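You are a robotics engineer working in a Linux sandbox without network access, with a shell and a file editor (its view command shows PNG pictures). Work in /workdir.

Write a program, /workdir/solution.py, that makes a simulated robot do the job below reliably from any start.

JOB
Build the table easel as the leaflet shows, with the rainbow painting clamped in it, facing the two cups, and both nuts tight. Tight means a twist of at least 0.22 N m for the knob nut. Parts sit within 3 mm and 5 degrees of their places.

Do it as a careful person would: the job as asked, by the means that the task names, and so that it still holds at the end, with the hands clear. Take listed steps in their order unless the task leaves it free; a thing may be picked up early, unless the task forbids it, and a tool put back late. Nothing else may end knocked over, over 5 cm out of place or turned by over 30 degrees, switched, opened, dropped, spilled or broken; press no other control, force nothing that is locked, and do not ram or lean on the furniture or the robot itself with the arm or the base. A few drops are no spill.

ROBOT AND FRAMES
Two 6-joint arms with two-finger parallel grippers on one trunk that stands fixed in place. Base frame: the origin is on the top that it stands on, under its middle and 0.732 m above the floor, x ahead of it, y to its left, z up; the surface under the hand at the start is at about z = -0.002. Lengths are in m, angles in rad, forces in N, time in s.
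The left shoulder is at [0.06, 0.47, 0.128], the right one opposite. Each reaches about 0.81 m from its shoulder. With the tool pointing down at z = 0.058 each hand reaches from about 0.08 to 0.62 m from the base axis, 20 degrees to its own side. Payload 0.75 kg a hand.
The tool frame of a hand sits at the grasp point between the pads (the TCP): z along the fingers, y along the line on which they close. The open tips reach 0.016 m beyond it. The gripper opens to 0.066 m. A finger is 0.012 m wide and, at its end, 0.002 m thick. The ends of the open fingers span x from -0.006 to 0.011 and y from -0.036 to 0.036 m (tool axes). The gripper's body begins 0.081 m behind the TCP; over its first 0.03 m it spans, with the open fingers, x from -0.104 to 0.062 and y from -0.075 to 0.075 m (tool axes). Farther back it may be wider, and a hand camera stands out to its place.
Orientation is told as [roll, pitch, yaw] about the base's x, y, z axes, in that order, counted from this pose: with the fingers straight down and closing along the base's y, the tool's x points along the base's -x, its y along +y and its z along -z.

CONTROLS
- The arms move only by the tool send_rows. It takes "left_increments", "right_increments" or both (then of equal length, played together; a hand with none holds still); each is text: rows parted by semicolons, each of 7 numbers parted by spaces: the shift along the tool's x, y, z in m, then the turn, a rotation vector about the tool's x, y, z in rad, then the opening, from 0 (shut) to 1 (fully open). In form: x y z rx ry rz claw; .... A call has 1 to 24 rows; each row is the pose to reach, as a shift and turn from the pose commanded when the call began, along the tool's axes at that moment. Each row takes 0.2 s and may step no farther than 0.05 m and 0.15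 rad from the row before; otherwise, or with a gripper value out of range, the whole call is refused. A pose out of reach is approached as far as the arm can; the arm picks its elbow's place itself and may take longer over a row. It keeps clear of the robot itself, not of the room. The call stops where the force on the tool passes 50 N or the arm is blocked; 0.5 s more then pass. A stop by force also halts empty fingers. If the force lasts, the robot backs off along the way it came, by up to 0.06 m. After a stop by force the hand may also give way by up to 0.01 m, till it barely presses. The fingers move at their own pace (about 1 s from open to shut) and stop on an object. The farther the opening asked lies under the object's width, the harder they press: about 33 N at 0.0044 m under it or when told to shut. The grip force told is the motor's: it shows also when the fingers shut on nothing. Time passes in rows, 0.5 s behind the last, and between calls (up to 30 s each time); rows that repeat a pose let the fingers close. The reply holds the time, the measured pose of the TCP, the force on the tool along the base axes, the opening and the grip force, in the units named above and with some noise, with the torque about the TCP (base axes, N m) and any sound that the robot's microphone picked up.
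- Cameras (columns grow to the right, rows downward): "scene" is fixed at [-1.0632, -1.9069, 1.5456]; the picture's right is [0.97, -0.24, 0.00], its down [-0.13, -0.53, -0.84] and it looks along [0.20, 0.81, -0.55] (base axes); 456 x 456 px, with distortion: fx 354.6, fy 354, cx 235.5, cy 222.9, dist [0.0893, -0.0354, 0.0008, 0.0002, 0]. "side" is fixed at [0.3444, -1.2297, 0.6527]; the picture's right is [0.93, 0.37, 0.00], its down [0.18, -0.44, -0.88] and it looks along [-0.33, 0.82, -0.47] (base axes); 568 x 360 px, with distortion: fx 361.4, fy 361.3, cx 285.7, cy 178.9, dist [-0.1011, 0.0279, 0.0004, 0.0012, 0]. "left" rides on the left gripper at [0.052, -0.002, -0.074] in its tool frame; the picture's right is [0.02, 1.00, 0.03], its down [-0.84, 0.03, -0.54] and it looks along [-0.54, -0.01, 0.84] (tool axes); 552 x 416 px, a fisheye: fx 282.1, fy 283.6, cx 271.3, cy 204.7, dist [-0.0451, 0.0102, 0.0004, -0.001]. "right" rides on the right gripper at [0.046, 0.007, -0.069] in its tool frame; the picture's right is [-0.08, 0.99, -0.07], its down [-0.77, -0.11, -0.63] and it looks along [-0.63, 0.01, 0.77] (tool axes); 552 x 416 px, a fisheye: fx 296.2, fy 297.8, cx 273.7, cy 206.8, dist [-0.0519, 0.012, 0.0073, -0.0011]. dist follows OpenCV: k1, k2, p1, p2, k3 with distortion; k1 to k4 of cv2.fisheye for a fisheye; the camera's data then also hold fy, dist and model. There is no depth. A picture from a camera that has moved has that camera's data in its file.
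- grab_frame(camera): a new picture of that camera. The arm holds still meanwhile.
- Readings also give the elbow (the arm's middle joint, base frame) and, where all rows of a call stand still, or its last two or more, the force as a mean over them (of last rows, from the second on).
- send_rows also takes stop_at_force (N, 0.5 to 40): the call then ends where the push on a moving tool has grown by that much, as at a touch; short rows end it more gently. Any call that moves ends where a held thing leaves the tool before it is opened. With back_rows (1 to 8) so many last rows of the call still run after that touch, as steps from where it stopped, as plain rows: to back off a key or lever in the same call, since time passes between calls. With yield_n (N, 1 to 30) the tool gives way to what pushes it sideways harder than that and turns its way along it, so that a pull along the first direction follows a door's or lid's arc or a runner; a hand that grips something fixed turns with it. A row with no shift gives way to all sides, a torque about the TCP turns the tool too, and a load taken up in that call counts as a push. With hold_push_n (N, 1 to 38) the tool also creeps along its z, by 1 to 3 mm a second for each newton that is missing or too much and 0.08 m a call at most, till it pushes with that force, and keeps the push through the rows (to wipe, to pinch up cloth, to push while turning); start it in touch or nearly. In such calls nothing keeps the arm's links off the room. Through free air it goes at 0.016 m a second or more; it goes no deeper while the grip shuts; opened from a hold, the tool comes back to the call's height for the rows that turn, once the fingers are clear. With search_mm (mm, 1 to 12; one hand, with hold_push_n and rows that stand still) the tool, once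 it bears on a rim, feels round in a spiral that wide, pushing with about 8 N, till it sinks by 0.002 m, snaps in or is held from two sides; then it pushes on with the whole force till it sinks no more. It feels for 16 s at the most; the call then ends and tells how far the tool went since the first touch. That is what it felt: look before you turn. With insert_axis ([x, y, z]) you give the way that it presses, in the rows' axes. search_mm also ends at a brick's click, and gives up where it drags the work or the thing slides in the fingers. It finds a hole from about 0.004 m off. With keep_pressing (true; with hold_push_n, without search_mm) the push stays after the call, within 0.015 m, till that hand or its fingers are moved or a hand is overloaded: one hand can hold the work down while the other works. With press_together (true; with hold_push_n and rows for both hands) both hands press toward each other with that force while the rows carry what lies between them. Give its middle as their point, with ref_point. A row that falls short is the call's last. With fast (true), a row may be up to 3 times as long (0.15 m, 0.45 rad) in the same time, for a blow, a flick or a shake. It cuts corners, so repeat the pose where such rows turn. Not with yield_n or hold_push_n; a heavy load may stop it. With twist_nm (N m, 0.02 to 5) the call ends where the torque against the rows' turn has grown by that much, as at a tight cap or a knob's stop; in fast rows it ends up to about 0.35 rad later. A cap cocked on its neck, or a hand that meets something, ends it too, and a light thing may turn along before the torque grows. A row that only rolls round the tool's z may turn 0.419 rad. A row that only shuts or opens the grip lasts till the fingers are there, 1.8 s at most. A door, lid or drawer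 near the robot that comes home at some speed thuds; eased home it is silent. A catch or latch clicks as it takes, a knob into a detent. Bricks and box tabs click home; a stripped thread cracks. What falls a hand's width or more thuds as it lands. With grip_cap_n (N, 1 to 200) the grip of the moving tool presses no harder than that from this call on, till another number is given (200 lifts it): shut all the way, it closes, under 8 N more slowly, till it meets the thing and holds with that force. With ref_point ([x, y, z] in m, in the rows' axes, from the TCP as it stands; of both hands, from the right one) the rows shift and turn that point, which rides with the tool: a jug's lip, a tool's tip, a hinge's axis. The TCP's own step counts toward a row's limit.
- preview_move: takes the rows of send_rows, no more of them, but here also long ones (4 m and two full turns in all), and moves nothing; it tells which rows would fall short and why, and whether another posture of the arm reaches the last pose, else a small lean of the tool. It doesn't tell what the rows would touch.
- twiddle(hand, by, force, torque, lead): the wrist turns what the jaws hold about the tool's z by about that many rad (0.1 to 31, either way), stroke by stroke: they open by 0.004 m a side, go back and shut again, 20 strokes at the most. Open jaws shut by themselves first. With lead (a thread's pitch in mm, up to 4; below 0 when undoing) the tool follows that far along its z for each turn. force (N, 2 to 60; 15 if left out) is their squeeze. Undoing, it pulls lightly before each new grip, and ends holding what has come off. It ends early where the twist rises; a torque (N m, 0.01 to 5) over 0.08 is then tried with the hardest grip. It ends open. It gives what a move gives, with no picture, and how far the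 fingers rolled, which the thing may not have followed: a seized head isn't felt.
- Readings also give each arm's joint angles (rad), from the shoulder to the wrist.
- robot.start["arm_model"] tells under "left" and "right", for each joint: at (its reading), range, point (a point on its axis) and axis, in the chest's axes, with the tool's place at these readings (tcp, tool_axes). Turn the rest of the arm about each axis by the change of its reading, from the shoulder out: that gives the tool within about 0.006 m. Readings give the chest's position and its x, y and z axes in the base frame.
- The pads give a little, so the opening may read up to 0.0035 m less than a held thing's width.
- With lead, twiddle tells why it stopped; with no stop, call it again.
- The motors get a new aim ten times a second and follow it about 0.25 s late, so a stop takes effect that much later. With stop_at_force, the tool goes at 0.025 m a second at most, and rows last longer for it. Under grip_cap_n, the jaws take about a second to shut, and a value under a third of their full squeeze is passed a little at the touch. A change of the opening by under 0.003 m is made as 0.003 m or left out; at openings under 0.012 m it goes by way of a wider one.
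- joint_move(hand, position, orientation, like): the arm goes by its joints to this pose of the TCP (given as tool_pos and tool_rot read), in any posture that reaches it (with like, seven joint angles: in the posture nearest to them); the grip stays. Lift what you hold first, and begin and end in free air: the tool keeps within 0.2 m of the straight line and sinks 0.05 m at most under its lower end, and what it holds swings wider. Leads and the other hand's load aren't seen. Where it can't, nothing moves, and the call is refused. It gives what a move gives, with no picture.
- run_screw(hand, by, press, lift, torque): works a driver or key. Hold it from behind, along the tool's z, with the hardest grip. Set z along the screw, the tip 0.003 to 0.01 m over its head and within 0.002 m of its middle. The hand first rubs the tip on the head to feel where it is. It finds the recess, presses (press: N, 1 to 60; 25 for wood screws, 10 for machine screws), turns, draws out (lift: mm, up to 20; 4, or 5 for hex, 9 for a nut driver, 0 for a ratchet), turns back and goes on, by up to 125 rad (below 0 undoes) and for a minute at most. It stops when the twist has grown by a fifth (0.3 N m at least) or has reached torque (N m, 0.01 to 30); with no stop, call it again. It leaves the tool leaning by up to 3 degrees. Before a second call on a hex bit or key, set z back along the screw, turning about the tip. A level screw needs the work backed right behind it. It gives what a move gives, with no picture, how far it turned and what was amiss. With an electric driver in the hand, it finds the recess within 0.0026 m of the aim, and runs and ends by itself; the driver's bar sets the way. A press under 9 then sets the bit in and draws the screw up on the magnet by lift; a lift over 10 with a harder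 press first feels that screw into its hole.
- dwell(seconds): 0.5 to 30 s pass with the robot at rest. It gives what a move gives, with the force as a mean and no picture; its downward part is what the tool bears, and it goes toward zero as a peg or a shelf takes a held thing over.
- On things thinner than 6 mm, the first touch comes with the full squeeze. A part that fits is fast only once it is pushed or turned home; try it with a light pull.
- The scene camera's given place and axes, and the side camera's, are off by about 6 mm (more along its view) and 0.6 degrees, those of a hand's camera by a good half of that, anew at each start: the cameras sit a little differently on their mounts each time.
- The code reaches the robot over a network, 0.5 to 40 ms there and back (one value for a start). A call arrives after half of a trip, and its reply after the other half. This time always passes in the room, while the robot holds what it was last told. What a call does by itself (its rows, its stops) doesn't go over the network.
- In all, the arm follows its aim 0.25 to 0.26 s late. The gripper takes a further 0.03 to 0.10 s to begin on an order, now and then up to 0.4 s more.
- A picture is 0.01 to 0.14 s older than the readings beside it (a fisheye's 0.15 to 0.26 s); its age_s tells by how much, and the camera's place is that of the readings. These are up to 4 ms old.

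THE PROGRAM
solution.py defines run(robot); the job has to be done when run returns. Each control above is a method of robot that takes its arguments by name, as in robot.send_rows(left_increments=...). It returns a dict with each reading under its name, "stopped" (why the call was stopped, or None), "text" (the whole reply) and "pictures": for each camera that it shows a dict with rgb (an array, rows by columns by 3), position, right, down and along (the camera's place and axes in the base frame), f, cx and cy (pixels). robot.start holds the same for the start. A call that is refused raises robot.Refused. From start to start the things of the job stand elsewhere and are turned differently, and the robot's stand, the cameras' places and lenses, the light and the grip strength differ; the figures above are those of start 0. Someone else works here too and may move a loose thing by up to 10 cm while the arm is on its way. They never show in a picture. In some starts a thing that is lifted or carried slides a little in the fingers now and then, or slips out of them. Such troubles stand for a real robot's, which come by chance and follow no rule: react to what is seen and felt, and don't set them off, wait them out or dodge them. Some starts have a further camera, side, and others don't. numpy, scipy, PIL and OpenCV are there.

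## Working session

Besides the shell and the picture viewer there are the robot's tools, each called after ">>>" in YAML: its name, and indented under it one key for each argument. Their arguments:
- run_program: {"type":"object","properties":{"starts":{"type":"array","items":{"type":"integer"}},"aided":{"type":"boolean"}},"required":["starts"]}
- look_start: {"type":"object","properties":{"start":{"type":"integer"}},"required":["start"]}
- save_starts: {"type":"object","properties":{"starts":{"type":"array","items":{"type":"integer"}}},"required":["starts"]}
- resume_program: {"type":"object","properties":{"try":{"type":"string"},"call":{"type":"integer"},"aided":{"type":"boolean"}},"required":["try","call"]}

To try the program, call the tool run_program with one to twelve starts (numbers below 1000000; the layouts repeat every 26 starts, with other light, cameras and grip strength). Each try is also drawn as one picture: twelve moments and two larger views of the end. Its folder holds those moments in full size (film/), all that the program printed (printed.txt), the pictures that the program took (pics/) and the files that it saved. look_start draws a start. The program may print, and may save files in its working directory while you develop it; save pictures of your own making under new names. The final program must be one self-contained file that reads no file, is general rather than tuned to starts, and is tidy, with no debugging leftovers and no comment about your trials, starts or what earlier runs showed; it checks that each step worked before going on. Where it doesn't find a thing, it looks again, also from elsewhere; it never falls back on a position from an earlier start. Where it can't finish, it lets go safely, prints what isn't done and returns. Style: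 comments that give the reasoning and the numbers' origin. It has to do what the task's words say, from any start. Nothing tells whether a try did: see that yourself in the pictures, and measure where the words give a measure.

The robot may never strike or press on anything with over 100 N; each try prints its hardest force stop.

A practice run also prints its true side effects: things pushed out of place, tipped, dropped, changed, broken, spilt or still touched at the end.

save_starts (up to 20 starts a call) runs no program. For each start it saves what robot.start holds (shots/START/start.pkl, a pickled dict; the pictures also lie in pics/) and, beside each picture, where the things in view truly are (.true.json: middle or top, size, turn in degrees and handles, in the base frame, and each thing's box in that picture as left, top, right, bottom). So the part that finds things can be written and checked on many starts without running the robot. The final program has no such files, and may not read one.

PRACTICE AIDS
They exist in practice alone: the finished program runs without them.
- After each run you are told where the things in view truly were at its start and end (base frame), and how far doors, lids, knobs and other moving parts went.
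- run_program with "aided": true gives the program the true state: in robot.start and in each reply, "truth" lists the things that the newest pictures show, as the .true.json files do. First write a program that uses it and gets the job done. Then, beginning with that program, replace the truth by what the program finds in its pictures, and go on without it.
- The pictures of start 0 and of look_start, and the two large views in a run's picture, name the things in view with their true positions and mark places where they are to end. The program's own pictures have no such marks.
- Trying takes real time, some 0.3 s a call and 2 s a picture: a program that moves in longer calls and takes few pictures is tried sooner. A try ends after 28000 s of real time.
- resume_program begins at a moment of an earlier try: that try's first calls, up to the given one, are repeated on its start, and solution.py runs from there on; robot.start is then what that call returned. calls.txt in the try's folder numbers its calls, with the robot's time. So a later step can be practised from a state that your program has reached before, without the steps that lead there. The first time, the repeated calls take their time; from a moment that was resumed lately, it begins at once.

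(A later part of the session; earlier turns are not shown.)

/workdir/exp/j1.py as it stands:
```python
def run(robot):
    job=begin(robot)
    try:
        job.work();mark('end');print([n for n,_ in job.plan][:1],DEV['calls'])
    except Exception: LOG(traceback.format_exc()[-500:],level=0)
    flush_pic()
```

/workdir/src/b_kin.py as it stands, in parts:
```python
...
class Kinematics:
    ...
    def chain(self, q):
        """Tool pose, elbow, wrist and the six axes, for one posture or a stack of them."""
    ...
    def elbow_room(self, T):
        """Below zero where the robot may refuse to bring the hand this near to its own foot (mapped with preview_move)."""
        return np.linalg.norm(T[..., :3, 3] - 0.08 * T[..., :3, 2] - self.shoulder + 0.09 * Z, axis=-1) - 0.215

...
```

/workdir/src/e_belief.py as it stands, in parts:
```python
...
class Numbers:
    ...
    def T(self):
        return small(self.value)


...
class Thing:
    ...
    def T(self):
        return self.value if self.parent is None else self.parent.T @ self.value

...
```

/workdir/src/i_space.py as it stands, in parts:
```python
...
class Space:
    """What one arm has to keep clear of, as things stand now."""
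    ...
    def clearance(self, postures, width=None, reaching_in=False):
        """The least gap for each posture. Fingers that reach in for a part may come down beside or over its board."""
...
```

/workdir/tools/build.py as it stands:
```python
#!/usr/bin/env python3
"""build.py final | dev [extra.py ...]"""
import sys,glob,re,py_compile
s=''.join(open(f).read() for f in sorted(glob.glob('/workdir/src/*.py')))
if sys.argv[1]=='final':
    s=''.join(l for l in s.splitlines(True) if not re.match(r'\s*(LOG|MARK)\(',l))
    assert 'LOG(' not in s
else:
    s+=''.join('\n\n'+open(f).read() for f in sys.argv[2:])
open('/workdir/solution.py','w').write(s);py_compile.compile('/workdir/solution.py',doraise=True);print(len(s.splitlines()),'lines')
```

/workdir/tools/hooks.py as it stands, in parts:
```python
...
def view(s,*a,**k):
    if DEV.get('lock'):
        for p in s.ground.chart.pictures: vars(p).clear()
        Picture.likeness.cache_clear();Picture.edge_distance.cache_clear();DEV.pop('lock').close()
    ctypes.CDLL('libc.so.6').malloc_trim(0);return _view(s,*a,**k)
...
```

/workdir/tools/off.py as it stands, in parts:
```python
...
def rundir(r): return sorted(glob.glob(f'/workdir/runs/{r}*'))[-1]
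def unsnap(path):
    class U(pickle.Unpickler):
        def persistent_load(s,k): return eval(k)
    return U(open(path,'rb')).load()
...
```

>>> run_program:
  starts: [6,7,9,11,12,13,14]
  aided: true

```text
start 6: the program ran to its end; ended at 53 s after 40 calls; force stops 0; side effects: none; picture: runs/041_start6/film.png
truly, at the start (base frame, m): easel base middle [0.409, 0.114, 0.012], turned -91.0 degrees; upright middle [0.352, 0.415, 0.018], turned 3.0 degrees; upright middle [0.426, 0.393, 0.018], turned 175.0 degrees; ledge peg middle [0.253, 0.494, 0.009], turned -177.0 degrees; ledge peg middle [0.258, 0.412, 0.009], turned 4.0 degrees; foot rail middle [0.357, -0.3, 0.001], turned 18.0 degrees; ledge middle [0.225, -0.212, 0.01], turned 169.0 degrees; rainbow painting middle [0.505, 0.334, 0.055], turned 87.0 degrees; clamp bar middle [0.44, -0.105, 0.007], turned -97.0 degrees; head rail middle [0.286, -0.4, -0.001], turned -165.0 degrees; steel cup middle [0.346, -0.128, 0.009], turned 40.0 degrees; steel cup middle [0.19, -0.12, 0.009], turned -156.0 degrees; knob nut middle [0.21, 0.252, 0.0], turned 166.0 degrees; knob nut middle [0.223, 0.148, 0.0], turned -141.0 degrees; clamp rest middle [0.436, -0.116, -0.001], turned -97.0 degrees; leaflet middle [0.622, 0.021, 0.129], turned -92.0 degrees
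truly, at the end (base frame, m): easel base middle [0.409, 0.114, 0.012], turned -91.0 degrees; upright middle [0.352, 0.415, 0.018], turned 3.0 degrees; upright middle [0.426, 0.393, 0.018], turned 175.0 degrees; ledge peg middle [0.253, 0.494, 0.009], turned -177.0 degrees; ledge peg middle [0.258, 0.412, 0.009], turned 4.0 degrees; foot rail middle [0.357, -0.3, 0.001], turned 18.0 degrees; ledge middle [0.225, -0.212, 0.01], turned 169.0 degrees; rainbow painting middle [0.505, 0.334, 0.055], turned 87.0 degrees; clamp bar middle [0.44, -0.105, 0.007], turned -97.0 degrees; head rail middle [0.286, -0.4, -0.001], turned -165.0 degrees; steel cup middle [0.346, -0.128, 0.009], turned 40.0 degrees; steel cup middle [0.19, -0.12, 0.009], turned -156.0 degrees; drive roller middle [0.414, -0.602, 0.015], turned 157.0 degrees; top roller middle [0.474, -0.616, 0.013], turned 157.0 degrees; corner block middle [0.343, 0.749, 0.008], turned -102.0 degrees; roller board middle [0.446, -0.603, -0.002], turned -113.0 degrees
244, in play
    self.call("send_rows", **rows, **options)
    ~~~~~~~~~^^^^^^^^^^^^^^^^^^^^^^^^^^^^^^^^
  File "solution.py", line 2480, in call
    def call(s,*a,**k): flush_pic();return _call(s,*a,**k)
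                        ~~~~~~~~~^^
  File "solution.py", line 2473, in flush_pic
    n,p,tr=DEV['pending'];DEV['pending']=None;job=DEV['job'];rgb,g=p.rgb,job.ground
                                                                   ^^^^^
AttributeError: 'Picture' object has no attribute 'rgb'

start 7: the program ran to its end; ended at 52 s after 40 calls; force stops 0; side effects: none; picture: runs/041_start7/film.png
truly, at the start (base frame, m): easel base middle [0.382, 0.087, 0.013], turned -103.0 degrees; upright middle [0.4, 0.36, 0.022], turned 171.0 degrees; upright middle [0.453, 0.375, 0.021], turned 87.0 degrees; ledge peg middle [0.238, 0.432, 0.011], turned -175.0 degrees; ledge peg middle [0.214, 0.346, 0.011], turned 6.0 degrees; foot rail middle [0.296, -0.198, 0.003], turned 40.0 degrees; ledge middle [0.077, -0.284, 0.011], turned 157.0 degrees; rainbow painting middle [0.619, 0.255, 0.043], turned -89.0 degrees; clamp bar middle [0.2, -0.111, 0.002], turned 88.0 degrees; head rail middle [0.535, -0.294, 0.001], turned -7.0 degrees; steel cup middle [0.363, -0.374, 0.01], turned 75.0 degrees; steel cup middle [0.489, -0.45, 0.01], turned -3.0 degrees; knob nut middle [0.143, 0.222, 0.002], turned -169.0 degrees; knob nut middle [0.144, 0.177, 0.002], turned -112.0 degrees; clamp rest middle [0.426, -0.183, 0.002], turned -114.0 degrees; peg board middle [0.215, 0.345, 0.001], turned -94.0 degrees
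truly, at the end (base frame, m): easel base middle [0.382, 0.087, 0.013], turned -103.0 degrees; upright middle [0.4, 0.36, 0.022], turned 171.0 degrees; upright middle [0.453, 0.375, 0.021], turned 87.0 degrees; ledge peg middle [0.238, 0.432, 0.011], turned -175.0 degrees; foot rail middle [0.296, -0.198, 0.003], turned 40.0 degrees; ledge middle [0.077, -0.284, 0.011], turned 157.0 degrees; rainbow painting middle [0.619, 0.255, 0.043], turned -89.0 degrees; clamp bar middle [0.2, -0.111, 0.002], turned 88.0 degrees; head rail middle [0.535, -0.294, 0.001], turned -7.0 degrees; steel cup middle [0.363, -0.374, 0.01], turned 75.0 degrees; steel cup middle [0.489, -0.45, 0.01], turned -3.0 degrees; top roller middle [0.329, -0.685, 0.019], turned -151.0 degrees; drive roller middle [0.283, -0.722, 0.017], turned 29.0 degrees; corner block middle [0.316, 0.743, 0.012], turned -107.0 degrees; roller board middle [0.304, -0.699, 0.001], turned -61.0 degrees; corner block middle [0.399, 0.795, 0.012], turned -112.0 degrees
244, in play
    self.call("send_rows", **rows, **options)
    ~~~~~~~~~^^^^^^^^^^^^^^^^^^^^^^^^^^^^^^^^
  File "solution.py", line 2480, in call
    def call(s,*a,**k): flush_pic();return _call(s,*a,**k)
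                        ~~~~~~~~~^^
  File "solution.py", line 2473, in flush_pic
    n,p,tr=DEV['pending'];DEV['pending']=None;job=DEV['job'];rgb,g=p.rgb,job.ground
                                                                   ^^^^^
AttributeError: 'Picture' object has no attribute 'rgb'

start 9: the program ran to its end; ended at 51 s after 40 calls; force stops 0; side effects: none; picture: runs/041_start9/film.png
truly, at the start (base frame, m): easel base middle [0.289, 0.021, 0.012], turned 108.0 degrees; upright middle [0.324, 0.325, 0.019], turned -36.0 degrees; upright middle [0.359, 0.308, 0.019], turned 49.0 degrees; ledge peg middle [0.197, -0.338, 0.009], turned -135.0 degrees; ledge peg middle [0.153, -0.273, 0.009], turned -31.0 degrees; foot rail middle [0.245, 0.292, 0.001], turned -88.0 degrees; ledge middle [0.305, -0.208, 0.01], turned -84.0 degrees; rainbow painting middle [0.446, 0.331, 0.053], turned 97.0 degrees; clamp bar middle [0.455, -0.233, 0.007], turned -99.0 degrees; head rail middle [0.485, -0.417, -0.001], turned -42.0 degrees; steel cup middle [0.339, -0.351, 0.009], turned -36.0 degrees; steel cup middle [0.322, -0.551, 0.009], turned -60.0 degrees; knob nut middle [0.059, 0.313, 0.0], turned -24.0 degrees; knob nut middle [0.08, 0.213, 0.0], turned 28.0 degrees; leaflet middle [0.615, -0.01, 0.132], turned -85.0 degrees; top block middle [0.333, -0.614, 0.003], turned -74.0 degrees
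truly, at the end (base frame, m): easel base middle [0.289, 0.021, 0.012], turned 108.0 degrees; upright middle [0.324, 0.325, 0.019], turned -36.0 degrees; upright middle [0.359, 0.308, 0.019], turned 49.0 degrees; ledge peg middle [0.197, -0.338, 0.009], turned -135.0 degrees; ledge peg middle [0.153, -0.273, 0.009], turned -31.0 degrees; foot rail middle [0.245, 0.292, 0.001], turned -88.0 degrees; ledge middle [0.305, -0.208, 0.01], turned -84.0 degrees; rainbow painting middle [0.446, 0.331, 0.053], turned 97.0 degrees; clamp bar middle [0.455, -0.233, 0.007], turned -99.0 degrees; head rail middle [0.485, -0.417, -0.001], turned -42.0 degrees; steel cup middle [0.339, -0.351, 0.009], turned -36.0 degrees; steel cup middle [0.322, -0.551, 0.009], turned -60.0 degrees; knob nut middle [0.059, 0.313, 0.0], turned -24.0 degrees; knob nut middle [0.08, 0.213, 0.0], turned 28.0 degrees; top block middle [0.333, -0.614, 0.003], turned -74.0 degrees; corner block middle [0.315, 0.687, 0.01], turned -75.0 degrees
244, in play
    self.call("send_rows", **rows, **options)
    ~~~~~~~~~^^^^^^^^^^^^^^^^^^^^^^^^^^^^^^^^
  File "solution.py", line 2480, in call
    def call(s,*a,**k): flush_pic();return _call(s,*a,**k)
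                        ~~~~~~~~~^^
  File "solution.py", line 2473, in flush_pic
    n,p,tr=DEV['pending'];DEV['pending']=None;job=DEV['job'];rgb,g=p.rgb,job.ground
                                                                   ^^^^^
AttributeError: 'Picture' object has no attribute 'rgb'

start 11: the program ran to its end; ended at 48 s after 40 calls; force stops 0; side effects: none; picture: runs/041_start11/film.png
truly, at the start (base frame, m): easel base middle [0.379, 0.199, 0.011], turned -152.0 degrees; upright middle [0.338, 0.485, 0.016], turned -95.0 degrees; upright middle [0.393, 0.474, 0.017], turned -95.0 degrees; ledge peg middle [0.217, 0.254, 0.009], turned -18.0 degrees; ledge peg middle [0.193, 0.179, 0.009], turned 162.0 degrees; foot rail middle [0.325, -0.198, 0.001], turned -104.0 degrees; ledge middle [0.253, 0.492, 0.009], turned -80.0 degrees; rainbow painting middle [0.496, 0.487, 0.043], turned -114.0 degrees; clamp bar middle [0.203, -0.038, 0.0], turned 36.0 degrees; head rail middle [0.118, -0.232, -0.001], turned -78.0 degrees; steel cup middle [0.216, -0.174, 0.008], turned 150.0 degrees; steel cup middle [0.409, -0.343, 0.008], turned 133.0 degrees; knob nut middle [0.228, 0.336, 0.0], turned 90.0 degrees; knob nut middle [0.179, 0.366, 0.0], turned 70.0 degrees; top roller middle [0.41, -0.531, 0.016], turned -2.0 degrees; drive roller middle [0.348, -0.541, 0.015], turned -2.0 degrees
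truly, at the end (base frame, m): easel base middle [0.379, 0.199, 0.011], turned -152.0 degrees; upright middle [0.338, 0.485, 0.016], turned -95.0 degrees; upright middle [0.393, 0.474, 0.017], turned -95.0 degrees; foot rail middle [0.325, -0.198, 0.001], turned -104.0 degrees; ledge middle [0.253, 0.492, 0.009], turned -80.0 degrees; rainbow painting middle [0.496, 0.487, 0.043], turned -114.0 degrees; clamp bar middle [0.203, -0.038, 0.0], turned 36.0 degrees; head rail middle [0.118, -0.232, -0.001], turned -78.0 degrees; steel cup middle [0.216, -0.174, 0.008], turned 150.0 degrees; steel cup middle [0.409, -0.343, 0.008], turned 133.0 degrees; knob nut middle [0.228, 0.336, 0.0], turned 90.0 degrees; knob nut middle [0.179, 0.366, 0.0], turned 70.0 degrees; drive roller middle [0.348, -0.541, 0.015], turned -2.0 degrees; top roller middle [0.41, -0.531, 0.016], turned -2.0 degrees; brass saddle middle [0.242, -0.606, 0.008], turned -88.0 degrees; roller board middle [0.38, -0.53, -0.001], turned -92.0 degrees
244, in play
    self.call("send_rows", **rows, **options)
    ~~~~~~~~~^^^^^^^^^^^^^^^^^^^^^^^^^^^^^^^^
  File "solution.py", line 2480, in call
    def call(s,*a,**k): flush_pic();return _call(s,*a,**k)
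                        ~~~~~~~~~^^
  File "solution.py", line 2473, in flush_pic
    n,p,tr=DEV['pending'];DEV['pending']=None;job=DEV['job'];rgb,g=p.rgb,job.ground
                                                                   ^^^^^
AttributeError: 'Picture' object has no attribute 'rgb'

start 12: the program ran to its end; ended at 51 s after 40 calls; force stops 0; side effects: none; picture: runs/041_start12/film.png
truly, at the start (base frame, m): easel base middle [0.413, 0.028, 0.011], turned -72.0 degrees; upright middle [0.328, 0.3, 0.018], turned -75.0 degrees; upright middle [0.379, 0.316, 0.018], turned -75.0 degrees; foot rail middle [0.526, -0.405, 0.001], turned -147.0 degrees; ledge middle [0.333, -0.429, 0.009], turned -131.0 degrees; rainbow painting middle [0.482, 0.321, 0.049], turned -111.0 degrees; clamp bar middle [0.669, -0.312, 0.0], turned 106.0 degrees; head rail middle [0.172, -0.123, -0.001], turned 89.0 degrees; steel cup middle [0.288, -0.113, 0.008], turned 59.0 degrees; steel cup middle [0.489, -0.318, 0.008], turned -20.0 degrees; knob nut middle [0.229, 0.028, 0.0], turned 24.0 degrees; knob nut middle [0.236, -0.053, 0.0], turned -84.0 degrees; clamp rest middle [0.447, -0.179, -0.001], turned 117.0 degrees; upright board middle [0.356, 0.319, 0.002], turned -75.0 degrees; leaflet middle [0.627, 0.028, 0.126], turned -84.0 degrees; slotted block middle [0.482, 0.321, 0.003], turned -111.0 degrees
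truly, at the end (base frame, m): easel base middle [0.413, 0.028, 0.011], turned -72.0 degrees; upright middle [0.328, 0.3, 0.018], turned -75.0 degrees; upright middle [0.379, 0.316, 0.018], turned -75.0 degrees; foot rail middle [0.526, -0.405, 0.001], turned -147.0 degrees; ledge middle [0.333, -0.429, 0.009], turned -131.0 degrees; rainbow painting middle [0.482, 0.321, 0.049], turned -111.0 degrees; clamp bar middle [0.669, -0.312, 0.0], turned 106.0 degrees; head rail middle [0.172, -0.123, -0.001], turned 89.0 degrees; steel cup middle [0.288, -0.113, 0.008], turned 59.0 degrees; steel cup middle [0.489, -0.318, 0.008], turned -20.0 degrees; top block middle [0.354, -0.582, 0.004], turned -32.0 degrees; drive roller middle [0.445, -0.644, 0.015], turned -170.0 degrees; spacer block middle [0.352, -0.726, 0.01], turned -128.0 degrees; top roller middle [0.499, -0.623, 0.015], turned -170.0 degrees; roller board middle [0.47, -0.628, -0.001], turned -80.0 degrees; brass saddle middle [0.288, -0.758, 0.009], turned -88.0 degrees
244, in play
    self.call("send_rows", **rows, **options)
    ~~~~~~~~~^^^^^^^^^^^^^^^^^^^^^^^^^^^^^^^^
  File "solution.py", line 2480, in call
    def call(s,*a,**k): flush_pic();return _call(s,*a,**k)
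                        ~~~~~~~~~^^
  File "solution.py", line 2473, in flush_pic
    n,p,tr=DEV['pending'];DEV['pending']=None;job=DEV['job'];rgb,g=p.rgb,job.ground
                                                                   ^^^^^
AttributeError: 'Picture' object has no attribute 'rgb'

start 13: the program ran to its end; ended at 52 s after 40 calls; force stops 0; side effects: none; picture: runs/041_start13/film.png
truly, at the start (base frame, m): easel base middle [0.135, 0.178, 0.015], turned -1.0 degrees; upright middle [0.281, 0.477, 0.024], turned 156.0 degrees; upright middle [0.348, 0.444, 0.022], turned -107.0 degrees; ledge peg middle [0.355, -0.299, 0.013], turned 51.0 degrees; ledge peg middle [0.399, -0.335, 0.013], turned 33.0 degrees; foot rail middle [0.216, 0.462, 0.005], turned 71.0 degrees; ledge middle [0.175, -0.262, 0.013], turned -31.0 degrees; rainbow painting middle [0.5, 0.341, 0.046], turned -74.0 degrees; clamp bar middle [0.338, -0.054, 0.009], turned -77.0 degrees; head rail middle [0.13, -0.11, 0.003], turned 144.0 degrees; steel cup middle [0.174, 0.028, 0.012], turned 19.0 degrees; steel cup middle [0.292, -0.207, 0.012], turned 91.0 degrees; knob nut middle [0.356, 0.1, 0.004], turned 117.0 degrees; knob nut middle [0.332, 0.25, 0.004], turned 59.0 degrees; clamp rest middle [0.391, -0.027, 0.004], turned -80.0 degrees; leaflet middle [0.583, 0.047, 0.127], turned -90.0 degrees
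truly, at the end (base frame, m): easel base middle [0.135, 0.178, 0.015], turned -1.0 degrees; upright middle [0.281, 0.477, 0.024], turned 156.0 degrees; upright middle [0.348, 0.444, 0.022], turned -107.0 degrees; ledge peg middle [0.355, -0.299, 0.013], turned 51.0 degrees; ledge peg middle [0.399, -0.335, 0.013], turned 33.0 degrees; foot rail middle [0.216, 0.462, 0.005], turned 71.0 degrees; ledge middle [0.175, -0.262, 0.013], turned -31.0 degrees; rainbow painting middle [0.5, 0.341, 0.046], turned -74.0 degrees; clamp bar middle [0.338, -0.054, 0.009], turned -77.0 degrees; head rail middle [0.13, -0.11, 0.003], turned 144.0 degrees; steel cup middle [0.174, 0.028, 0.012], turned 19.0 degrees; steel cup middle [0.292, -0.207, 0.012], turned 91.0 degrees; knob nut middle [0.332, 0.25, 0.004], turned 59.0 degrees; drive roller middle [0.336, -0.609, 0.019], turned -166.0 degrees; top roller middle [0.39, -0.582, 0.02], turned -166.0 degrees; roller board middle [0.361, -0.589, 0.004], turned -76.0 degrees
244, in play
    self.call("send_rows", **rows, **options)
    ~~~~~~~~~^^^^^^^^^^^^^^^^^^^^^^^^^^^^^^^^
  File "solution.py", line 2480, in call
    def call(s,*a,**k): flush_pic();return _call(s,*a,**k)
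                        ~~~~~~~~~^^
  File "solution.py", line 2473, in flush_pic
    n,p,tr=DEV['pending'];DEV['pending']=None;job=DEV['job'];rgb,g=p.rgb,job.ground
                                                                   ^^^^^
AttributeError: 'Picture' object has no attribute 'rgb'

start 14: the program ran to its end; ended at 52 s after 40 calls; force stops 0; side effects: none; picture: runs/041_start14/film.png
truly, at the start (base frame, m): easel base middle [0.394, -0.031, 0.013], turned -99.0 degrees; upright middle [0.348, 0.301, 0.021], turned -5.0 degrees; upright middle [0.404, 0.278, 0.021], turned -19.0 degrees; ledge peg middle [0.238, 0.298, 0.012], turned 1.0 degrees; ledge peg middle [0.24, 0.208, 0.012], turned -179.0 degrees; foot rail middle [0.399, -0.411, 0.004], turned 169.0 degrees; ledge middle [0.309, -0.245, 0.011], turned -90.0 degrees; rainbow painting middle [0.518, 0.248, 0.053], turned -107.0 degrees; clamp bar middle [0.39, -0.244, 0.009], turned -93.0 degrees; head rail middle [0.173, 0.008, 0.002], turned -68.0 degrees; steel cup middle [0.207, -0.404, 0.01], turned 162.0 degrees; steel cup middle [0.305, -0.489, 0.01], turned -30.0 degrees; knob nut middle [0.482, 0.388, 0.003], turned 137.0 degrees; knob nut middle [0.15, 0.31, 0.003], turned 88.0 degrees; upright board middle [0.38, 0.278, 0.004], turned -83.0 degrees; peg board middle [0.239, 0.208, 0.001], turned -89.0 degrees
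truly, at the end (base frame, m): easel base middle [0.394, -0.031, 0.013], turned -99.0 degrees; upright middle [0.348, 0.301, 0.021], turned -5.0 degrees; upright middle [0.404, 0.278, 0.021], turned -19.0 degrees; ledge peg middle [0.238, 0.298, 0.012], turned 1.0 degrees; foot rail middle [0.399, -0.411, 0.004], turned 169.0 degrees; ledge middle [0.309, -0.245, 0.011], turned -90.0 degrees; rainbow painting middle [0.518, 0.248, 0.053], turned -107.0 degrees; clamp bar middle [0.39, -0.244, 0.009], turned -93.0 degrees; head rail middle [0.173, 0.008, 0.002], turned -68.0 degrees; steel cup middle [0.207, -0.404, 0.01], turned 162.0 degrees; steel cup middle [0.305, -0.489, 0.01], turned -30.0 degrees; knob nut middle [0.482, 0.388, 0.003], turned 137.0 degrees; corner block middle [0.314, 0.68, 0.011], turned -100.0 degrees; drive roller middle [0.382, -0.73, 0.017], turned -179.0 degrees; top roller middle [0.444, -0.717, 0.017], turned -179.0 degrees; corner block middle [0.246, 0.67, 0.011], turned -138.0 degrees
244, in play
    self.call("send_rows", **rows, **options)
    ~~~~~~~~~^^^^^^^^^^^^^^^^^^^^^^^^^^^^^^^^
  File "solution.py", line 2480, in call
    def call(s,*a,**k): flush_pic();return _call(s,*a,**k)
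                        ~~~~~~~~~^^
  File "solution.py", line 2473, in flush_pic
    n,p,tr=DEV['pending'];DEV['pending']=None;job=DEV['job'];rgb,g=p.rgb,job.ground
                                                                   ^^^^^
AttributeError: 'Picture' object has no attribute 'rgb'
```

```bash
cd /workdir && sed -i 's/^        for p in s.ground.chart.pictures: vars(p).clear()/        flush_pic()\n        for p in s.ground.chart.pictures: vars(p).clear()/' tools/hooks.py && tail -9 tools/hooks.py && python3 tools/build.py dev tools/hooks.py exp/j1.py && sort -k3 -n tmp/mem.txt | tail -1; rm -rf runs/041*
```

```text
    if len(pictures)>10 and not DEV.get('lock'): DEV['lock']=open('/workdir/tmp/lock%d'%(os.getpid()%2),'w');fcntl.flock(DEV['lock'],fcntl.LOCK_EX)
    return _choose(thing,c,pictures,**k)
def view(s,*a,**k):
    if DEV.get('lock'):
        flush_pic()
        for p in s.ground.chart.pictures: vars(p).clear()
        Picture.likeness.cache_clear();Picture.edge_distance.cache_clear();DEV.pop('lock').close()
    ctypes.CDLL('libc.so.6').malloc_trim(0);return _view(s,*a,**k)
Bench.view=view
2522 lines
Mem:            3984        2227        1518          13         477        1757
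```

>>> run_program:
  starts: [6,7,9,11,12,13,14]
  aided: true

```text
start 6: the program ran to its end; ended at 3114 s after 1794 calls; force stops 0; side effects: none; picture: runs/042_start6/film.png
truly, at the start (base frame, m): easel base middle [0.409, 0.114, 0.012], turned -91.0 degrees; upright middle [0.352, 0.415, 0.018], turned 3.0 degrees; upright middle [0.426, 0.393, 0.018], turned 175.0 degrees; ledge peg middle [0.253, 0.494, 0.009], turned -177.0 degrees; ledge peg middle [0.258, 0.412, 0.009], turned 4.0 degrees; foot rail middle [0.357, -0.3, 0.001], turned 18.0 degrees; ledge middle [0.225, -0.212, 0.01], turned 169.0 degrees; rainbow painting middle [0.505, 0.334, 0.055], turned 87.0 degrees; clamp bar middle [0.44, -0.105, 0.007], turned -97.0 degrees; head rail middle [0.286, -0.4, -0.001], turned -165.0 degrees; steel cup middle [0.346, -0.128, 0.009], turned 40.0 degrees; steel cup middle [0.19, -0.12, 0.009], turned -156.0 degrees; knob nut middle [0.21, 0.252, 0.0], turned 166.0 degrees; knob nut middle [0.223, 0.148, 0.0], turned -141.0 degrees; clamp rest middle [0.436, -0.116, -0.001], turned -97.0 degrees; leaflet middle [0.622, 0.021, 0.129], turned -92.0 degrees
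truly, at the end (base frame, m): easel base middle [0.27, 0.009, 0.012], turned -84.0 degrees; upright middle [0.284, 0.076, 0.134], turned -84.0 degrees; upright middle [0.297, -0.055, 0.134], turned -84.0 degrees; ledge peg middle [0.284, 0.09, 0.072], turned 8.0 degrees; ledge peg middle [0.299, -0.068, 0.073], turned -172.0 degrees; foot rail middle [0.291, 0.011, 0.039], turned 96.0 degrees; ledge middle [0.277, 0.01, 0.097], turned -84.0 degrees; rainbow painting middle [0.268, 0.008, 0.149], turned -85.0 degrees; clamp bar middle [0.275, 0.01, 0.215], turned 96.0 degrees; head rail middle [0.288, 0.01, 0.245], turned 96.0 degrees; steel cup middle [0.214, -0.038, 0.015], turned -124.0 degrees; steel cup middle [0.205, 0.045, 0.015], turned 86.0 degrees; knob nut middle [0.295, -0.055, 0.258], turned -3.0 degrees; knob nut middle [0.283, 0.076, 0.258], turned 20.0 degrees; top block middle [0.256, -0.535, 0.003], turned -89.0 degrees; drive roller middle [0.414, -0.602, 0.015], turned 157.0 degrees
Setback (fit the foot rail): the foot rail is no longer where it was.
Setback (fit the clamp bar): the clamp bar slipped out of the right hand.
Setback (fit the nuts): the right arm was stopped: stopped in row 7 (right hand): the arm was blocked; the commanded pose is now the measured one.
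[] 1794

start 7: the program ran to its end; ended at 2812 s after 1857 calls; force stops 0; side effects: none; picture: runs/042_start7/film.png
truly, at the start (base frame, m): easel base middle [0.382, 0.087, 0.013], turned -103.0 degrees; upright middle [0.4, 0.36, 0.022], turned 171.0 degrees; upright middle [0.453, 0.375, 0.021], turned 87.0 degrees; ledge peg middle [0.238, 0.432, 0.011], turned -175.0 degrees; ledge peg middle [0.214, 0.346, 0.011], turned 6.0 degrees; foot rail middle [0.296, -0.198, 0.003], turned 40.0 degrees; ledge middle [0.077, -0.284, 0.011], turned 157.0 degrees; rainbow painting middle [0.619, 0.255, 0.043], turned -89.0 degrees; clamp bar middle [0.2, -0.111, 0.002], turned 88.0 degrees; head rail middle [0.535, -0.294, 0.001], turned -7.0 degrees; steel cup middle [0.363, -0.374, 0.01], turned 75.0 degrees; steel cup middle [0.489, -0.45, 0.01], turned -3.0 degrees; knob nut middle [0.143, 0.222, 0.002], turned -169.0 degrees; knob nut middle [0.144, 0.177, 0.002], turned -112.0 degrees; clamp rest middle [0.426, -0.183, 0.002], turned -114.0 degrees; peg board middle [0.215, 0.345, 0.001], turned -94.0 degrees
truly, at the end (base frame, m): easel base middle [0.232, -0.01, 0.013], turned -97.0 degrees; upright middle [0.244, -0.069, 0.119], turned -97.0 degrees; upright middle [0.257, 0.045, 0.119], turned -97.0 degrees; ledge peg middle [0.26, 0.056, 0.066], turned -7.0 degrees; ledge peg middle [0.243, -0.08, 0.066], turned -4.0 degrees; foot rail middle [0.252, -0.012, 0.037], turned 83.0 degrees; ledge middle [0.239, -0.01, 0.087], turned -97.0 degrees; rainbow painting middle [0.232, -0.011, 0.133], turned -97.0 degrees; clamp bar middle [0.237, -0.01, 0.182], turned -97.0 degrees; head rail middle [0.249, -0.012, 0.216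], turned 83.0 degrees; steel cup middle [0.184, 0.034, 0.015], turned -172.0 degrees; steel cup middle [0.176, -0.039, 0.015], turned 80.0 degrees; knob nut middle [0.256, 0.045, 0.228], turned -146.0 degrees; knob nut middle [0.243, -0.068, 0.228], turned -85.0 degrees; top block middle [0.189, -0.545, 0.006], turned -41.0 degrees; top roller middle [0.329, -0.685, 0.019], turned -151.0 degrees
[] 1857

start 9: the program ran to its end; ended at 2782 s after 1777 calls; force stops 0; side effects: none; picture: runs/042_start9/film.png
truly, at the start (base frame, m): easel base middle [0.289, 0.021, 0.012], turned 108.0 degrees; upright middle [0.324, 0.325, 0.019], turned -36.0 degrees; upright middle [0.359, 0.308, 0.019], turned 49.0 degrees; ledge peg middle [0.197, -0.338, 0.009], turned -135.0 degrees; ledge peg middle [0.153, -0.273, 0.009], turned -31.0 degrees; foot rail middle [0.245, 0.292, 0.001], turned -88.0 degrees; ledge middle [0.305, -0.208, 0.01], turned -84.0 degrees; rainbow painting middle [0.446, 0.331, 0.053], turned 97.0 degrees; clamp bar middle [0.455, -0.233, 0.007], turned -99.0 degrees; head rail middle [0.485, -0.417, -0.001], turned -42.0 degrees; steel cup middle [0.339, -0.351, 0.009], turned -36.0 degrees; steel cup middle [0.322, -0.551, 0.009], turned -60.0 degrees; knob nut middle [0.059, 0.313, 0.0], turned -24.0 degrees; knob nut middle [0.08, 0.213, 0.0], turned 28.0 degrees; leaflet middle [0.615, -0.01, 0.132], turned -85.0 degrees; top block middle [0.333, -0.614, 0.003], turned -74.0 degrees
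truly, at the end (base frame, m): easel base middle [0.253, 0.009, 0.012], turned 91.0 degrees; upright middle [0.232, 0.072, 0.128], turned -89.0 degrees; upright middle [0.234, -0.054, 0.128], turned -89.0 degrees; ledge peg middle [0.234, -0.067, 0.07], turned -2.0 degrees; ledge peg middle [0.232, 0.085, 0.07], turned -179.0 degrees; foot rail middle [0.232, 0.009, 0.038], turned 91.0 degrees; ledge middle [0.246, 0.009, 0.094], turned 91.0 degrees; rainbow painting middle [0.254, 0.008, 0.143], turned 91.0 degrees; clamp bar middle [0.247, 0.008, 0.197], turned 91.0 degrees; head rail middle [0.235, 0.009, 0.235], turned -90.0 degrees; steel cup middle [0.311, 0.051, 0.015], turned -126.0 degrees; steel cup middle [0.311, -0.03, 0.015], turned -59.0 degrees; knob nut middle [0.234, 0.072, 0.248], turned 141.0 degrees; knob nut middle [0.235, -0.054, 0.248], turned -171.0 degrees; top block middle [0.333, -0.614, 0.003], turned -74.0 degrees; corner block middle [0.315, 0.687, 0.01], turned -75.0 degrees
[] 1777

start 11: the program ran to its end; ended at 2722 s after 1525 calls; force stops 0; side effects: none; picture: runs/042_start11/film.png
truly, at the start (base frame, m): easel base middle [0.379, 0.199, 0.011], turned -152.0 degrees; upright middle [0.338, 0.485, 0.016], turned -95.0 degrees; upright middle [0.393, 0.474, 0.017], turned -95.0 degrees; ledge peg middle [0.217, 0.254, 0.009], turned -18.0 degrees; ledge peg middle [0.193, 0.179, 0.009], turned 162.0 degrees; foot rail middle [0.325, -0.198, 0.001], turned -104.0 degrees; ledge middle [0.253, 0.492, 0.009], turned -80.0 degrees; rainbow painting middle [0.496, 0.487, 0.043], turned -114.0 degrees; clamp bar middle [0.203, -0.038, 0.0], turned 36.0 degrees; head rail middle [0.118, -0.232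, -0.001], turned -78.0 degrees; steel cup middle [0.216, -0.174, 0.008], turned 150.0 degrees; steel cup middle [0.409, -0.343, 0.008], turned 133.0 degrees; knob nut middle [0.228, 0.336, 0.0], turned 90.0 degrees; knob nut middle [0.179, 0.366, 0.0], turned 70.0 degrees; top roller middle [0.41, -0.531, 0.016], turned -2.0 degrees; drive roller middle [0.348, -0.541, 0.015], turned -2.0 degrees
truly, at the end (base frame, m): easel base middle [0.245, -0.022, 0.011], turned -84.0 degrees; upright middle [0.257, 0.04, 0.122], turned -84.0 degrees; upright middle [0.27, -0.08, 0.122], turned -84.0 degrees; ledge peg middle [0.272, -0.092, 0.066], turned 5.0 degrees; ledge peg middle [0.257, 0.052, 0.066], turned -172.0 degrees; foot rail middle [0.265, -0.02, 0.036], turned -84.0 degrees; ledge middle [0.251, -0.021, 0.089], turned -84.0 degrees; rainbow painting middle [0.244, -0.023, 0.136], turned -84.0 degrees; clamp bar middle [0.25, -0.022, 0.187], turned -84.0 degrees; head rail middle [0.261, -0.021, 0.223], turned 96.0 degrees; steel cup middle [0.185, 0.011, 0.014], turned -75.0 degrees; steel cup middle [0.194, -0.065, 0.014], turned -97.0 degrees; knob nut middle [0.268, -0.08, 0.235], turned 35.0 degrees; knob nut middle [0.256, 0.04, 0.235], turned -37.0 degrees; drive roller middle [0.348, -0.541, 0.015], turned -2.0 degrees; spacer block middle [0.249, -0.536, 0.008], turned -92.0 degrees
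[] 1525

start 12: the program ran to its end; ended at 1509 s after 918 calls; force stops 0; side effects: none; picture: runs/042_start12/film.png
truly, at the start (base frame, m): easel base middle [0.413, 0.028, 0.011], turned -72.0 degrees; upright middle [0.328, 0.3, 0.018], turned -75.0 degrees; upright middle [0.379, 0.316, 0.018], turned -75.0 degrees; foot rail middle [0.526, -0.405, 0.001], turned -147.0 degrees; ledge middle [0.333, -0.429, 0.009], turned -131.0 degrees; rainbow painting middle [0.482, 0.321, 0.049], turned -111.0 degrees; clamp bar middle [0.669, -0.312, 0.0], turned 106.0 degrees; head rail middle [0.172, -0.123, -0.001], turned 89.0 degrees; steel cup middle [0.288, -0.113, 0.008], turned 59.0 degrees; steel cup middle [0.489, -0.318, 0.008], turned -20.0 degrees; knob nut middle [0.229, 0.028, 0.0], turned 24.0 degrees; knob nut middle [0.236, -0.053, 0.0], turned -84.0 degrees; clamp rest middle [0.447, -0.179, -0.001], turned 117.0 degrees; upright board middle [0.356, 0.319, 0.002], turned -75.0 degrees; leaflet middle [0.627, 0.028, 0.126], turned -84.0 degrees; slotted block middle [0.482, 0.321, 0.003], turned -111.0 degrees
truly, at the end (base frame, m): easel base middle [0.25, 0.008, 0.011], turned -90.0 degrees; upright middle [0.268, -0.049, 0.118], turned -90.0 degrees; upright middle [0.269, 0.067, 0.118], turned -90.0 degrees; ledge peg middle [0.269, -0.062, 0.064], turned 0.0 degrees; ledge peg middle [0.27, 0.079, 0.064], turned -157.0 degrees; foot rail middle [0.27, 0.008, 0.035], turned -90.0 degrees; ledge middle [0.257, 0.009, 0.086], turned -90.0 degrees; rainbow painting middle [0.249, 0.008, 0.132], turned -90.0 degrees; clamp bar middle [0.669, -0.312, 0.0], turned 106.0 degrees; head rail middle [0.31, -0.233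, -0.001], turned 39.0 degrees; steel cup middle [0.288, -0.113, 0.008], turned 59.0 degrees; steel cup middle [0.489, -0.318, 0.008], turned -20.0 degrees; knob nut middle [0.213, 0.241, 0.0], turned -156.0 degrees; clamp rest middle [0.447, -0.179, -0.001], turned 117.0 degrees; leaflet middle [0.627, 0.028, 0.126], turned -84.0 degrees; top roller middle [0.499, -0.623, 0.015], turned -170.0 degrees
Setback (fit the pegs): a peg is nowhere to be seen.
Setback (fit the clamp bar): no hand has a way to handle the clamp bar.
Setback (fit the clamp bar): no hand has a way to handle the clamp bar.
Setback (fit the clamp bar): no hand has a way to handle the clamp bar.
Setback (fit the clamp bar): no hand has a way to handle the clamp bar.
Setback (fit the clamp bar): no hand has a way to handle the clamp bar.
Setback (fit the clamp bar): no hand has a way to handle the clamp bar.
Setback (fit the clamp bar): no hand has a way to handle the clamp bar.
Setback (fit the clamp bar): no hand has a way to handle the clamp bar.
['fit the clamp bar'] 918

start 13: the program ran to its end; ended at 491 s after 194 calls; force stops 0; side effects: none; picture: runs/042_start13/film.png
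truly, at the start (base frame, m): easel base middle [0.135, 0.178, 0.015], turned -1.0 degrees; upright middle [0.281, 0.477, 0.024], turned 156.0 degrees; upright middle [0.348, 0.444, 0.022], turned -107.0 degrees; ledge peg middle [0.355, -0.299, 0.013], turned 51.0 degrees; ledge peg middle [0.399, -0.335, 0.013], turned 33.0 degrees; foot rail middle [0.216, 0.462, 0.005], turned 71.0 degrees; ledge middle [0.175, -0.262, 0.013], turned -31.0 degrees; rainbow painting middle [0.5, 0.341, 0.046], turned -74.0 degrees; clamp bar middle [0.338, -0.054, 0.009], turned -77.0 degrees; head rail middle [0.13, -0.11, 0.003], turned 144.0 degrees; steel cup middle [0.174, 0.028, 0.012], turned 19.0 degrees; steel cup middle [0.292, -0.207, 0.012], turned 91.0 degrees; knob nut middle [0.356, 0.1, 0.004], turned 117.0 degrees; knob nut middle [0.332, 0.25, 0.004], turned 59.0 degrees; clamp rest middle [0.391, -0.027, 0.004], turned -80.0 degrees; leaflet middle [0.583, 0.047, 0.127], turned -90.0 degrees
truly, at the end (base frame, m): easel base middle [0.135, 0.178, 0.015], turned -1.0 degrees; upright middle [0.281, 0.477, 0.024], turned 156.0 degrees; upright middle [0.348, 0.444, 0.022], turned -107.0 degrees; ledge peg middle [0.355, -0.299, 0.013], turned 51.0 degrees; ledge peg middle [0.399, -0.335, 0.013], turned 33.0 degrees; foot rail middle [0.216, 0.462, 0.005], turned 71.0 degrees; ledge middle [0.175, -0.262, 0.013], turned -31.0 degrees; rainbow painting middle [0.5, 0.341, 0.046], turned -74.0 degrees; clamp bar middle [0.338, -0.054, 0.009], turned -77.0 degrees; head rail middle [0.13, -0.11, 0.003], turned 144.0 degrees; steel cup middle [0.174, 0.028, 0.012], turned 19.0 degrees; steel cup middle [0.292, -0.207, 0.012], turned 91.0 degrees; knob nut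 middle [0.356, 0.1, 0.004], turned 117.0 degrees; knob nut middle [0.332, 0.25, 0.004], turned 59.0 degrees; upright board middle [0.309, 0.471, 0.006], turned -106.0 degrees; slotted block middle [0.459, 0.332, 0.007], turned -70.0 degrees
Setback (find the parts): the right arm was stopped: out of reach.
Setback (find the parts): the right arm was stopped: out of reach.
Setback (bring the base within reach): the right arm was stopped: out of reach.
Setback (bring the base within reach): the right arm was stopped: out of reach.
Setback (bring the base within reach): the right arm was stopped: out of reach.
Setback (bring the base within reach): the right arm was stopped: out of reach.
Setback (bring the base within reach): the right arm was stopped: out of reach.
Setback (bring the base within reach): the right arm was stopped: out of reach.
Setback (bring the base within reach): the right arm was stopped: out of reach.
Setback (bring the base within reach): the right arm was stopped: out of reach.
['bring the base within reach'] 194

start 14: the program ran to its end; ended at 2727 s after 1649 calls; force stops 0; side effects: none; picture: runs/042_start14/film.png
truly, at the start (base frame, m): easel base middle [0.394, -0.031, 0.013], turned -99.0 degrees; upright middle [0.348, 0.301, 0.021], turned -5.0 degrees; upright middle [0.404, 0.278, 0.021], turned -19.0 degrees; ledge peg middle [0.238, 0.298, 0.012], turned 1.0 degrees; ledge peg middle [0.24, 0.208, 0.012], turned -179.0 degrees; foot rail middle [0.399, -0.411, 0.004], turned 169.0 degrees; ledge middle [0.309, -0.245, 0.011], turned -90.0 degrees; rainbow painting middle [0.518, 0.248, 0.053], turned -107.0 degrees; clamp bar middle [0.39, -0.244, 0.009], turned -93.0 degrees; head rail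 middle [0.173, 0.008, 0.002], turned -68.0 degrees; steel cup middle [0.207, -0.404, 0.01], turned 162.0 degrees; steel cup middle [0.305, -0.489, 0.01], turned -30.0 degrees; knob nut middle [0.482, 0.388, 0.003], turned 137.0 degrees; knob nut middle [0.15, 0.31, 0.003], turned 88.0 degrees; upright board middle [0.38, 0.278, 0.004], turned -83.0 degrees; peg board middle [0.239, 0.208, 0.001], turned -89.0 degrees
truly, at the end (base frame, m): easel base middle [0.242, -0.009, 0.013], turned -91.0 degrees; upright middle [0.26, -0.069, 0.124], turned -91.0 degrees; upright middle [0.262, 0.05, 0.124], turned -91.0 degrees; ledge peg middle [0.263, 0.062, 0.068], turned 7.0 degrees; ledge peg middle [0.26, -0.081, 0.068], turned 179.0 degrees; foot rail middle [0.262, -0.01, 0.038], turned 89.0 degrees; ledge middle [0.249, -0.009, 0.091], turned -91.0 degrees; rainbow painting middle [0.242, -0.01, 0.138], turned -91.0 degrees; clamp bar middle [0.247, -0.009, 0.189], turned -91.0 degrees; head rail middle [0.259, -0.01, 0.224], turned -91.0 degrees; steel cup middle [0.188, 0.03, 0.016], turned -82.0 degrees; steel cup middle [0.187, -0.047, 0.016], turned -177.0 degrees; knob nut middle [0.261, 0.05, 0.237], turned 9.0 degrees; knob nut middle [0.259, -0.069, 0.237], turned -48.0 degrees; corner block middle [0.246, 0.67, 0.011], turned -138.0 degrees; corner block middle [0.314, 0.68, 0.011], turned -100.0 degrees
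Setback (bring the base within reach): the head rail slipped out of the right hand.
Setback (fit the ledge): the ledge is no longer where it was.
Setback (fit the ledge): the ledge is no longer where it was.
[] 1649
```

```bash
cd /workdir; sort -k3 -n tmp/mem.txt | tail -1; for s in 6 7 9 11 12 14; do grep MARK runs/042_start$s/log.txt | tail -1; done; grep -n "clamp" runs/042_start6/log.txt | grep -v " fit \|cand" | cut -c1-170; tools/lq 042_start13 0 2000 | cut -c1-220 | head -20
```

```text
Mem:            3984        2649         914          13         661        1335
1|1794 MARK end real 3544 cpu 217 clock 3114.0 rss 471
1|1857 MARK end real 3121 cpu 206 clock 2811.9 rss 472
1|1777 MARK end real 3236 cpu 173 clock 2781.9 rss 472
1|1525 MARK end real 3109 cpu 193 clock 2722.3 rss 474
1| 918 MARK end real 1546 cpu 150 clock 1509.1 rss 467
1|1649 MARK end real 3085 cpu 208 clock 2726.9 rss 472
1277:1| 728 MARK clamp bar real 1387 cpu 120 clock 1174.0 rss 471
1291:1| 732 fetch clamp bar direct 0.7647840201007056 by table 4.7808768717291645 here 0.1951273117370068 finish 0.19598419151805163
1292:1| 732 take right clamp bar [  0.   -13.    11.06] [-0.5   0.   -0.87] [-0.87  0.    0.5 ]
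1362:1| 778 TROUBLE the clamp bar slipped out of the right hand
1364:1| 780 MARK clamp bar real 1480 cpu 125 clock 1281.3 rss 471
1377:1| 784 lost clamp bar 2.8015331450259663e-06
1416:1| 789 fetch clamp bar direct 1.4570825993529675 by table 6.0597115801719825 here 1.147856512474118 finish 0.19558745413003398
1417:1| 789 take left clamp bar [-72. -13.   9.] [ 0.  0. -1.] [1. 0. 0.]
1508:1| 848 look_at clamp bar 0.8 [0.26 0.3  1.8 ] TRUE [-0.4 -2.4 10.1] tilt 178
2967:1|1769 look_at clamp bar 0.82 [0.22 0.28 1.15] TRUE [-0.5 -3.4 10.1] tilt 178
 40 leaflet [0.79] [ 0.49 0.05 -1.6 0.95]
 40 leaflet [0.49] [ 0.49 -0.81 -1.55 0.99]
 40 leaflet [0.12] [ 0.34 0.94 -2.18 1.03]
 59 SAID send_rows ["right hand out of reach, approached as far as the arm can: row 17 (row 17: the arm would meet the robot's body; short by 0.02 m and 0.0 rad
 59 TROUBLE the right arm was stopped: out of reach
 98 leaflet [0.78] [ 0.49 0.05 -1.58 0.96]
 98 leaflet [0.45] [ 0.5 -0.81 -1.57 0.99]
 98 leaflet [0.12] [ 0.46 0.79 -2.08 0.96]
 116 SAID send_rows ["right hand out of reach, approached as far as the arm can: row 6 (row 6: the arm would meet the robot's body; short by 0.02 m and 0.03 rad
 116 TROUBLE the right arm was stopped: out of reach
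 155 leaflet [0.79] [ 0.49 0.05 -1.58 0.96]
 155 leaflet [0.46] [ 0.48 -0.72 -1.56 1.04]
 155 leaflet [0.14] [ 0.3 0.64 -2.24 1.01]
 179 route [ 0.14 0.2 -0.01] [ 0.18 0.16 -0.84 0.22 0.08 -1.2 0.25 0. -1.56] [3.13] [ 0. 17.52 0. 0. 0. 0. 0. 0. 0. 0. 26.09 0. 0. 0. ]
 180 SAID send_rows ["right hand out of reach, approached as far as the arm can: row 7 (row 7: the arm would meet the robot's body; short by 0.03 m and 0.03 rad
 180 TROUBLE the right arm was stopped: out of reach
 180 route [ 0.14 0.2 -0.01] [ 0.16 0.18 -0.69 0.21 0.11 -1.09 0.25 0. -1.57] [3.13] [ 0. 17.31 0. 0. 0. 0. 0. 0. 0. 0. 26.09 0. 0. 0. ]
 182 SAID send_rows ["right hand out of reach, approached as far as the arm can: row 1 (row 1: the arm would meet the robot's body; short by 0.01 m and 0.0 rad)
 182 TROUBLE the right arm was stopped: out of reach
 182 route [ 0.14 0.2 -0.01] [ 0.17 0.17 -0.67 0.24 0.06 -1.21 0.25 0. -1.56] [3.13] [ 0. 17.62 0. 0. 0. 0. 0. 0. 0. 0. 26.09 0. 0. 0. ]
```

View /workdir/runs/042_start6/film.png

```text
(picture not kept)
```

```bash
cd /workdir && grep -h -B3 "slipped" runs/03[5-9]*/log.txt runs/04*/log.txt | grep -v " fit " | cut -c1-250; grep -E "^(59|116|180|182)\b|^ *(59|116|180|182)[ :.]" runs/042_start13/calls.txt | cut -c1-200; cat > tmp/p3.py <<'E'
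from off import *
for c in sorted(glob.glob(rundir('042_start13')+'/st/c*'))[1:7]:
    job=unsnap(c)[0];a=job.arms[1];print(c[-8:],a.q,a.T[:3,3],a.T[:3,2],a.T[:3,0],a.kin.elbow_room(a.T),Space(a,job.ground).clearance(a.posture),a.kin.chain(a.q)[1:3])
E
tools/py tmp/p3.py; grep -m2 "SAID" runs/042_start13/log.txt
```

```text
2|  83   glide 31.9 [  1.2  -4.  -30.2  -1.4  -1.4  -1.6] [-0.2, 2.7, 2.4]
1|  84 gone [ 1.06 -0.69 -0.55 -0.95  1.39 -6.5 ] width 23.8
1|  85 SAID send_rows ['stopped in row 7 (right hand): the held thing left the tool; the commanded pose is now the measured one'] stopped in row 7 (right hand): the held thing left the tool; the commanded pose is now the measured one
1|  85 TROUBLE the head rail slipped out of the right hand
--
1| 776 insert miss 2.8 1.4 doubt 0.67
1| 778 SAID send_rows ['heard: thud', 'stopped in row 6 (right hand): the held thing left the tool; the commanded pose is now the measured one'] stopped in row 6 (right hand): the held thing left the tool; the commanded pose is now the measured one
1| 778 TROUBLE the clamp bar slipped out of the right hand
59 155.4 s send_rows
116 289.1 s send_rows
180 437.1 s send_rows
182 445.8 s send_rows
0059.pkl [ 2.18  0.5   1.18 -0.86  1.6   2.19] [-0.1   0.01  0.21] [ 0.65  0.39 -0.65] [-0.74  0.14 -0.66] 0.324755515965499 [0.04] (array([-0.05, -0.31,  0.36]), array([-0.22, -0.07,  0.33]))
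0116.pkl [ 2.27  0.33  0.96 -0.85  1.86  2.77] [-0.1  -0.05  0.35] [ 0.59  0.43 -0.68] [-0.67  0.73 -0.13] 0.35532174426729635 [0.04] (array([-0.04, -0.35,  0.39]), array([-0.22, -0.13,  0.48]))
0179.pkl [ 2.15  0.77  1.17 -1.24  1.49 -2.52] [-0.08  0.07  0.13] [ 0.78  0.53 -0.34] [-0.45  0.85  0.29] 0.33955276940320966 [0.03] (array([-0.08, -0.26,  0.3 ]), array([-0.23, -0.03,  0.19]))
0180.pkl [ 2.3   0.5   1.22 -1.36  1.57 -2.64] [-0.13  0.02  0.29] [ 0.71  0.67 -0.21] [-0.58  0.73  0.38] 0.35505438866087613 [0.04] (array([-0.07, -0.32,  0.36]), array([-0.27, -0.1 ,  0.32]))
0182.pkl [ 2.3   0.5   1.21 -1.36  1.57 -2.64] [-0.13  0.02  0.29] [ 0.71  0.67 -0.21] [-0.57  0.73  0.38] 0.35618124653253025 [0.04] (array([-0.07, -0.32,  0.36]), array([-0.27, -0.1 ,  0.32]))
0184.pkl [ 2.3   0.5   1.22 -1.36  1.57 -2.63] [-0.13  0.02  0.29] [ 0.71  0.67 -0.21] [-0.57  0.73  0.39] 0.3548147755065686 [0.04] (array([-0.07, -0.32,  0.36]), array([-0.27, -0.1 ,  0.32]))
1|  59 SAID send_rows ["right hand out of reach, approached as far as the arm can: row 17 (row 17: the arm would meet the robot's body; short by 0.024 m and 0.0 rad)"] None
1| 116 SAID send_rows ["right hand out of reach, approached as far as the arm can: row 6 (row 6: the arm would meet the robot's body; short by 0.021 m and 0.035 rad)"] None
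```

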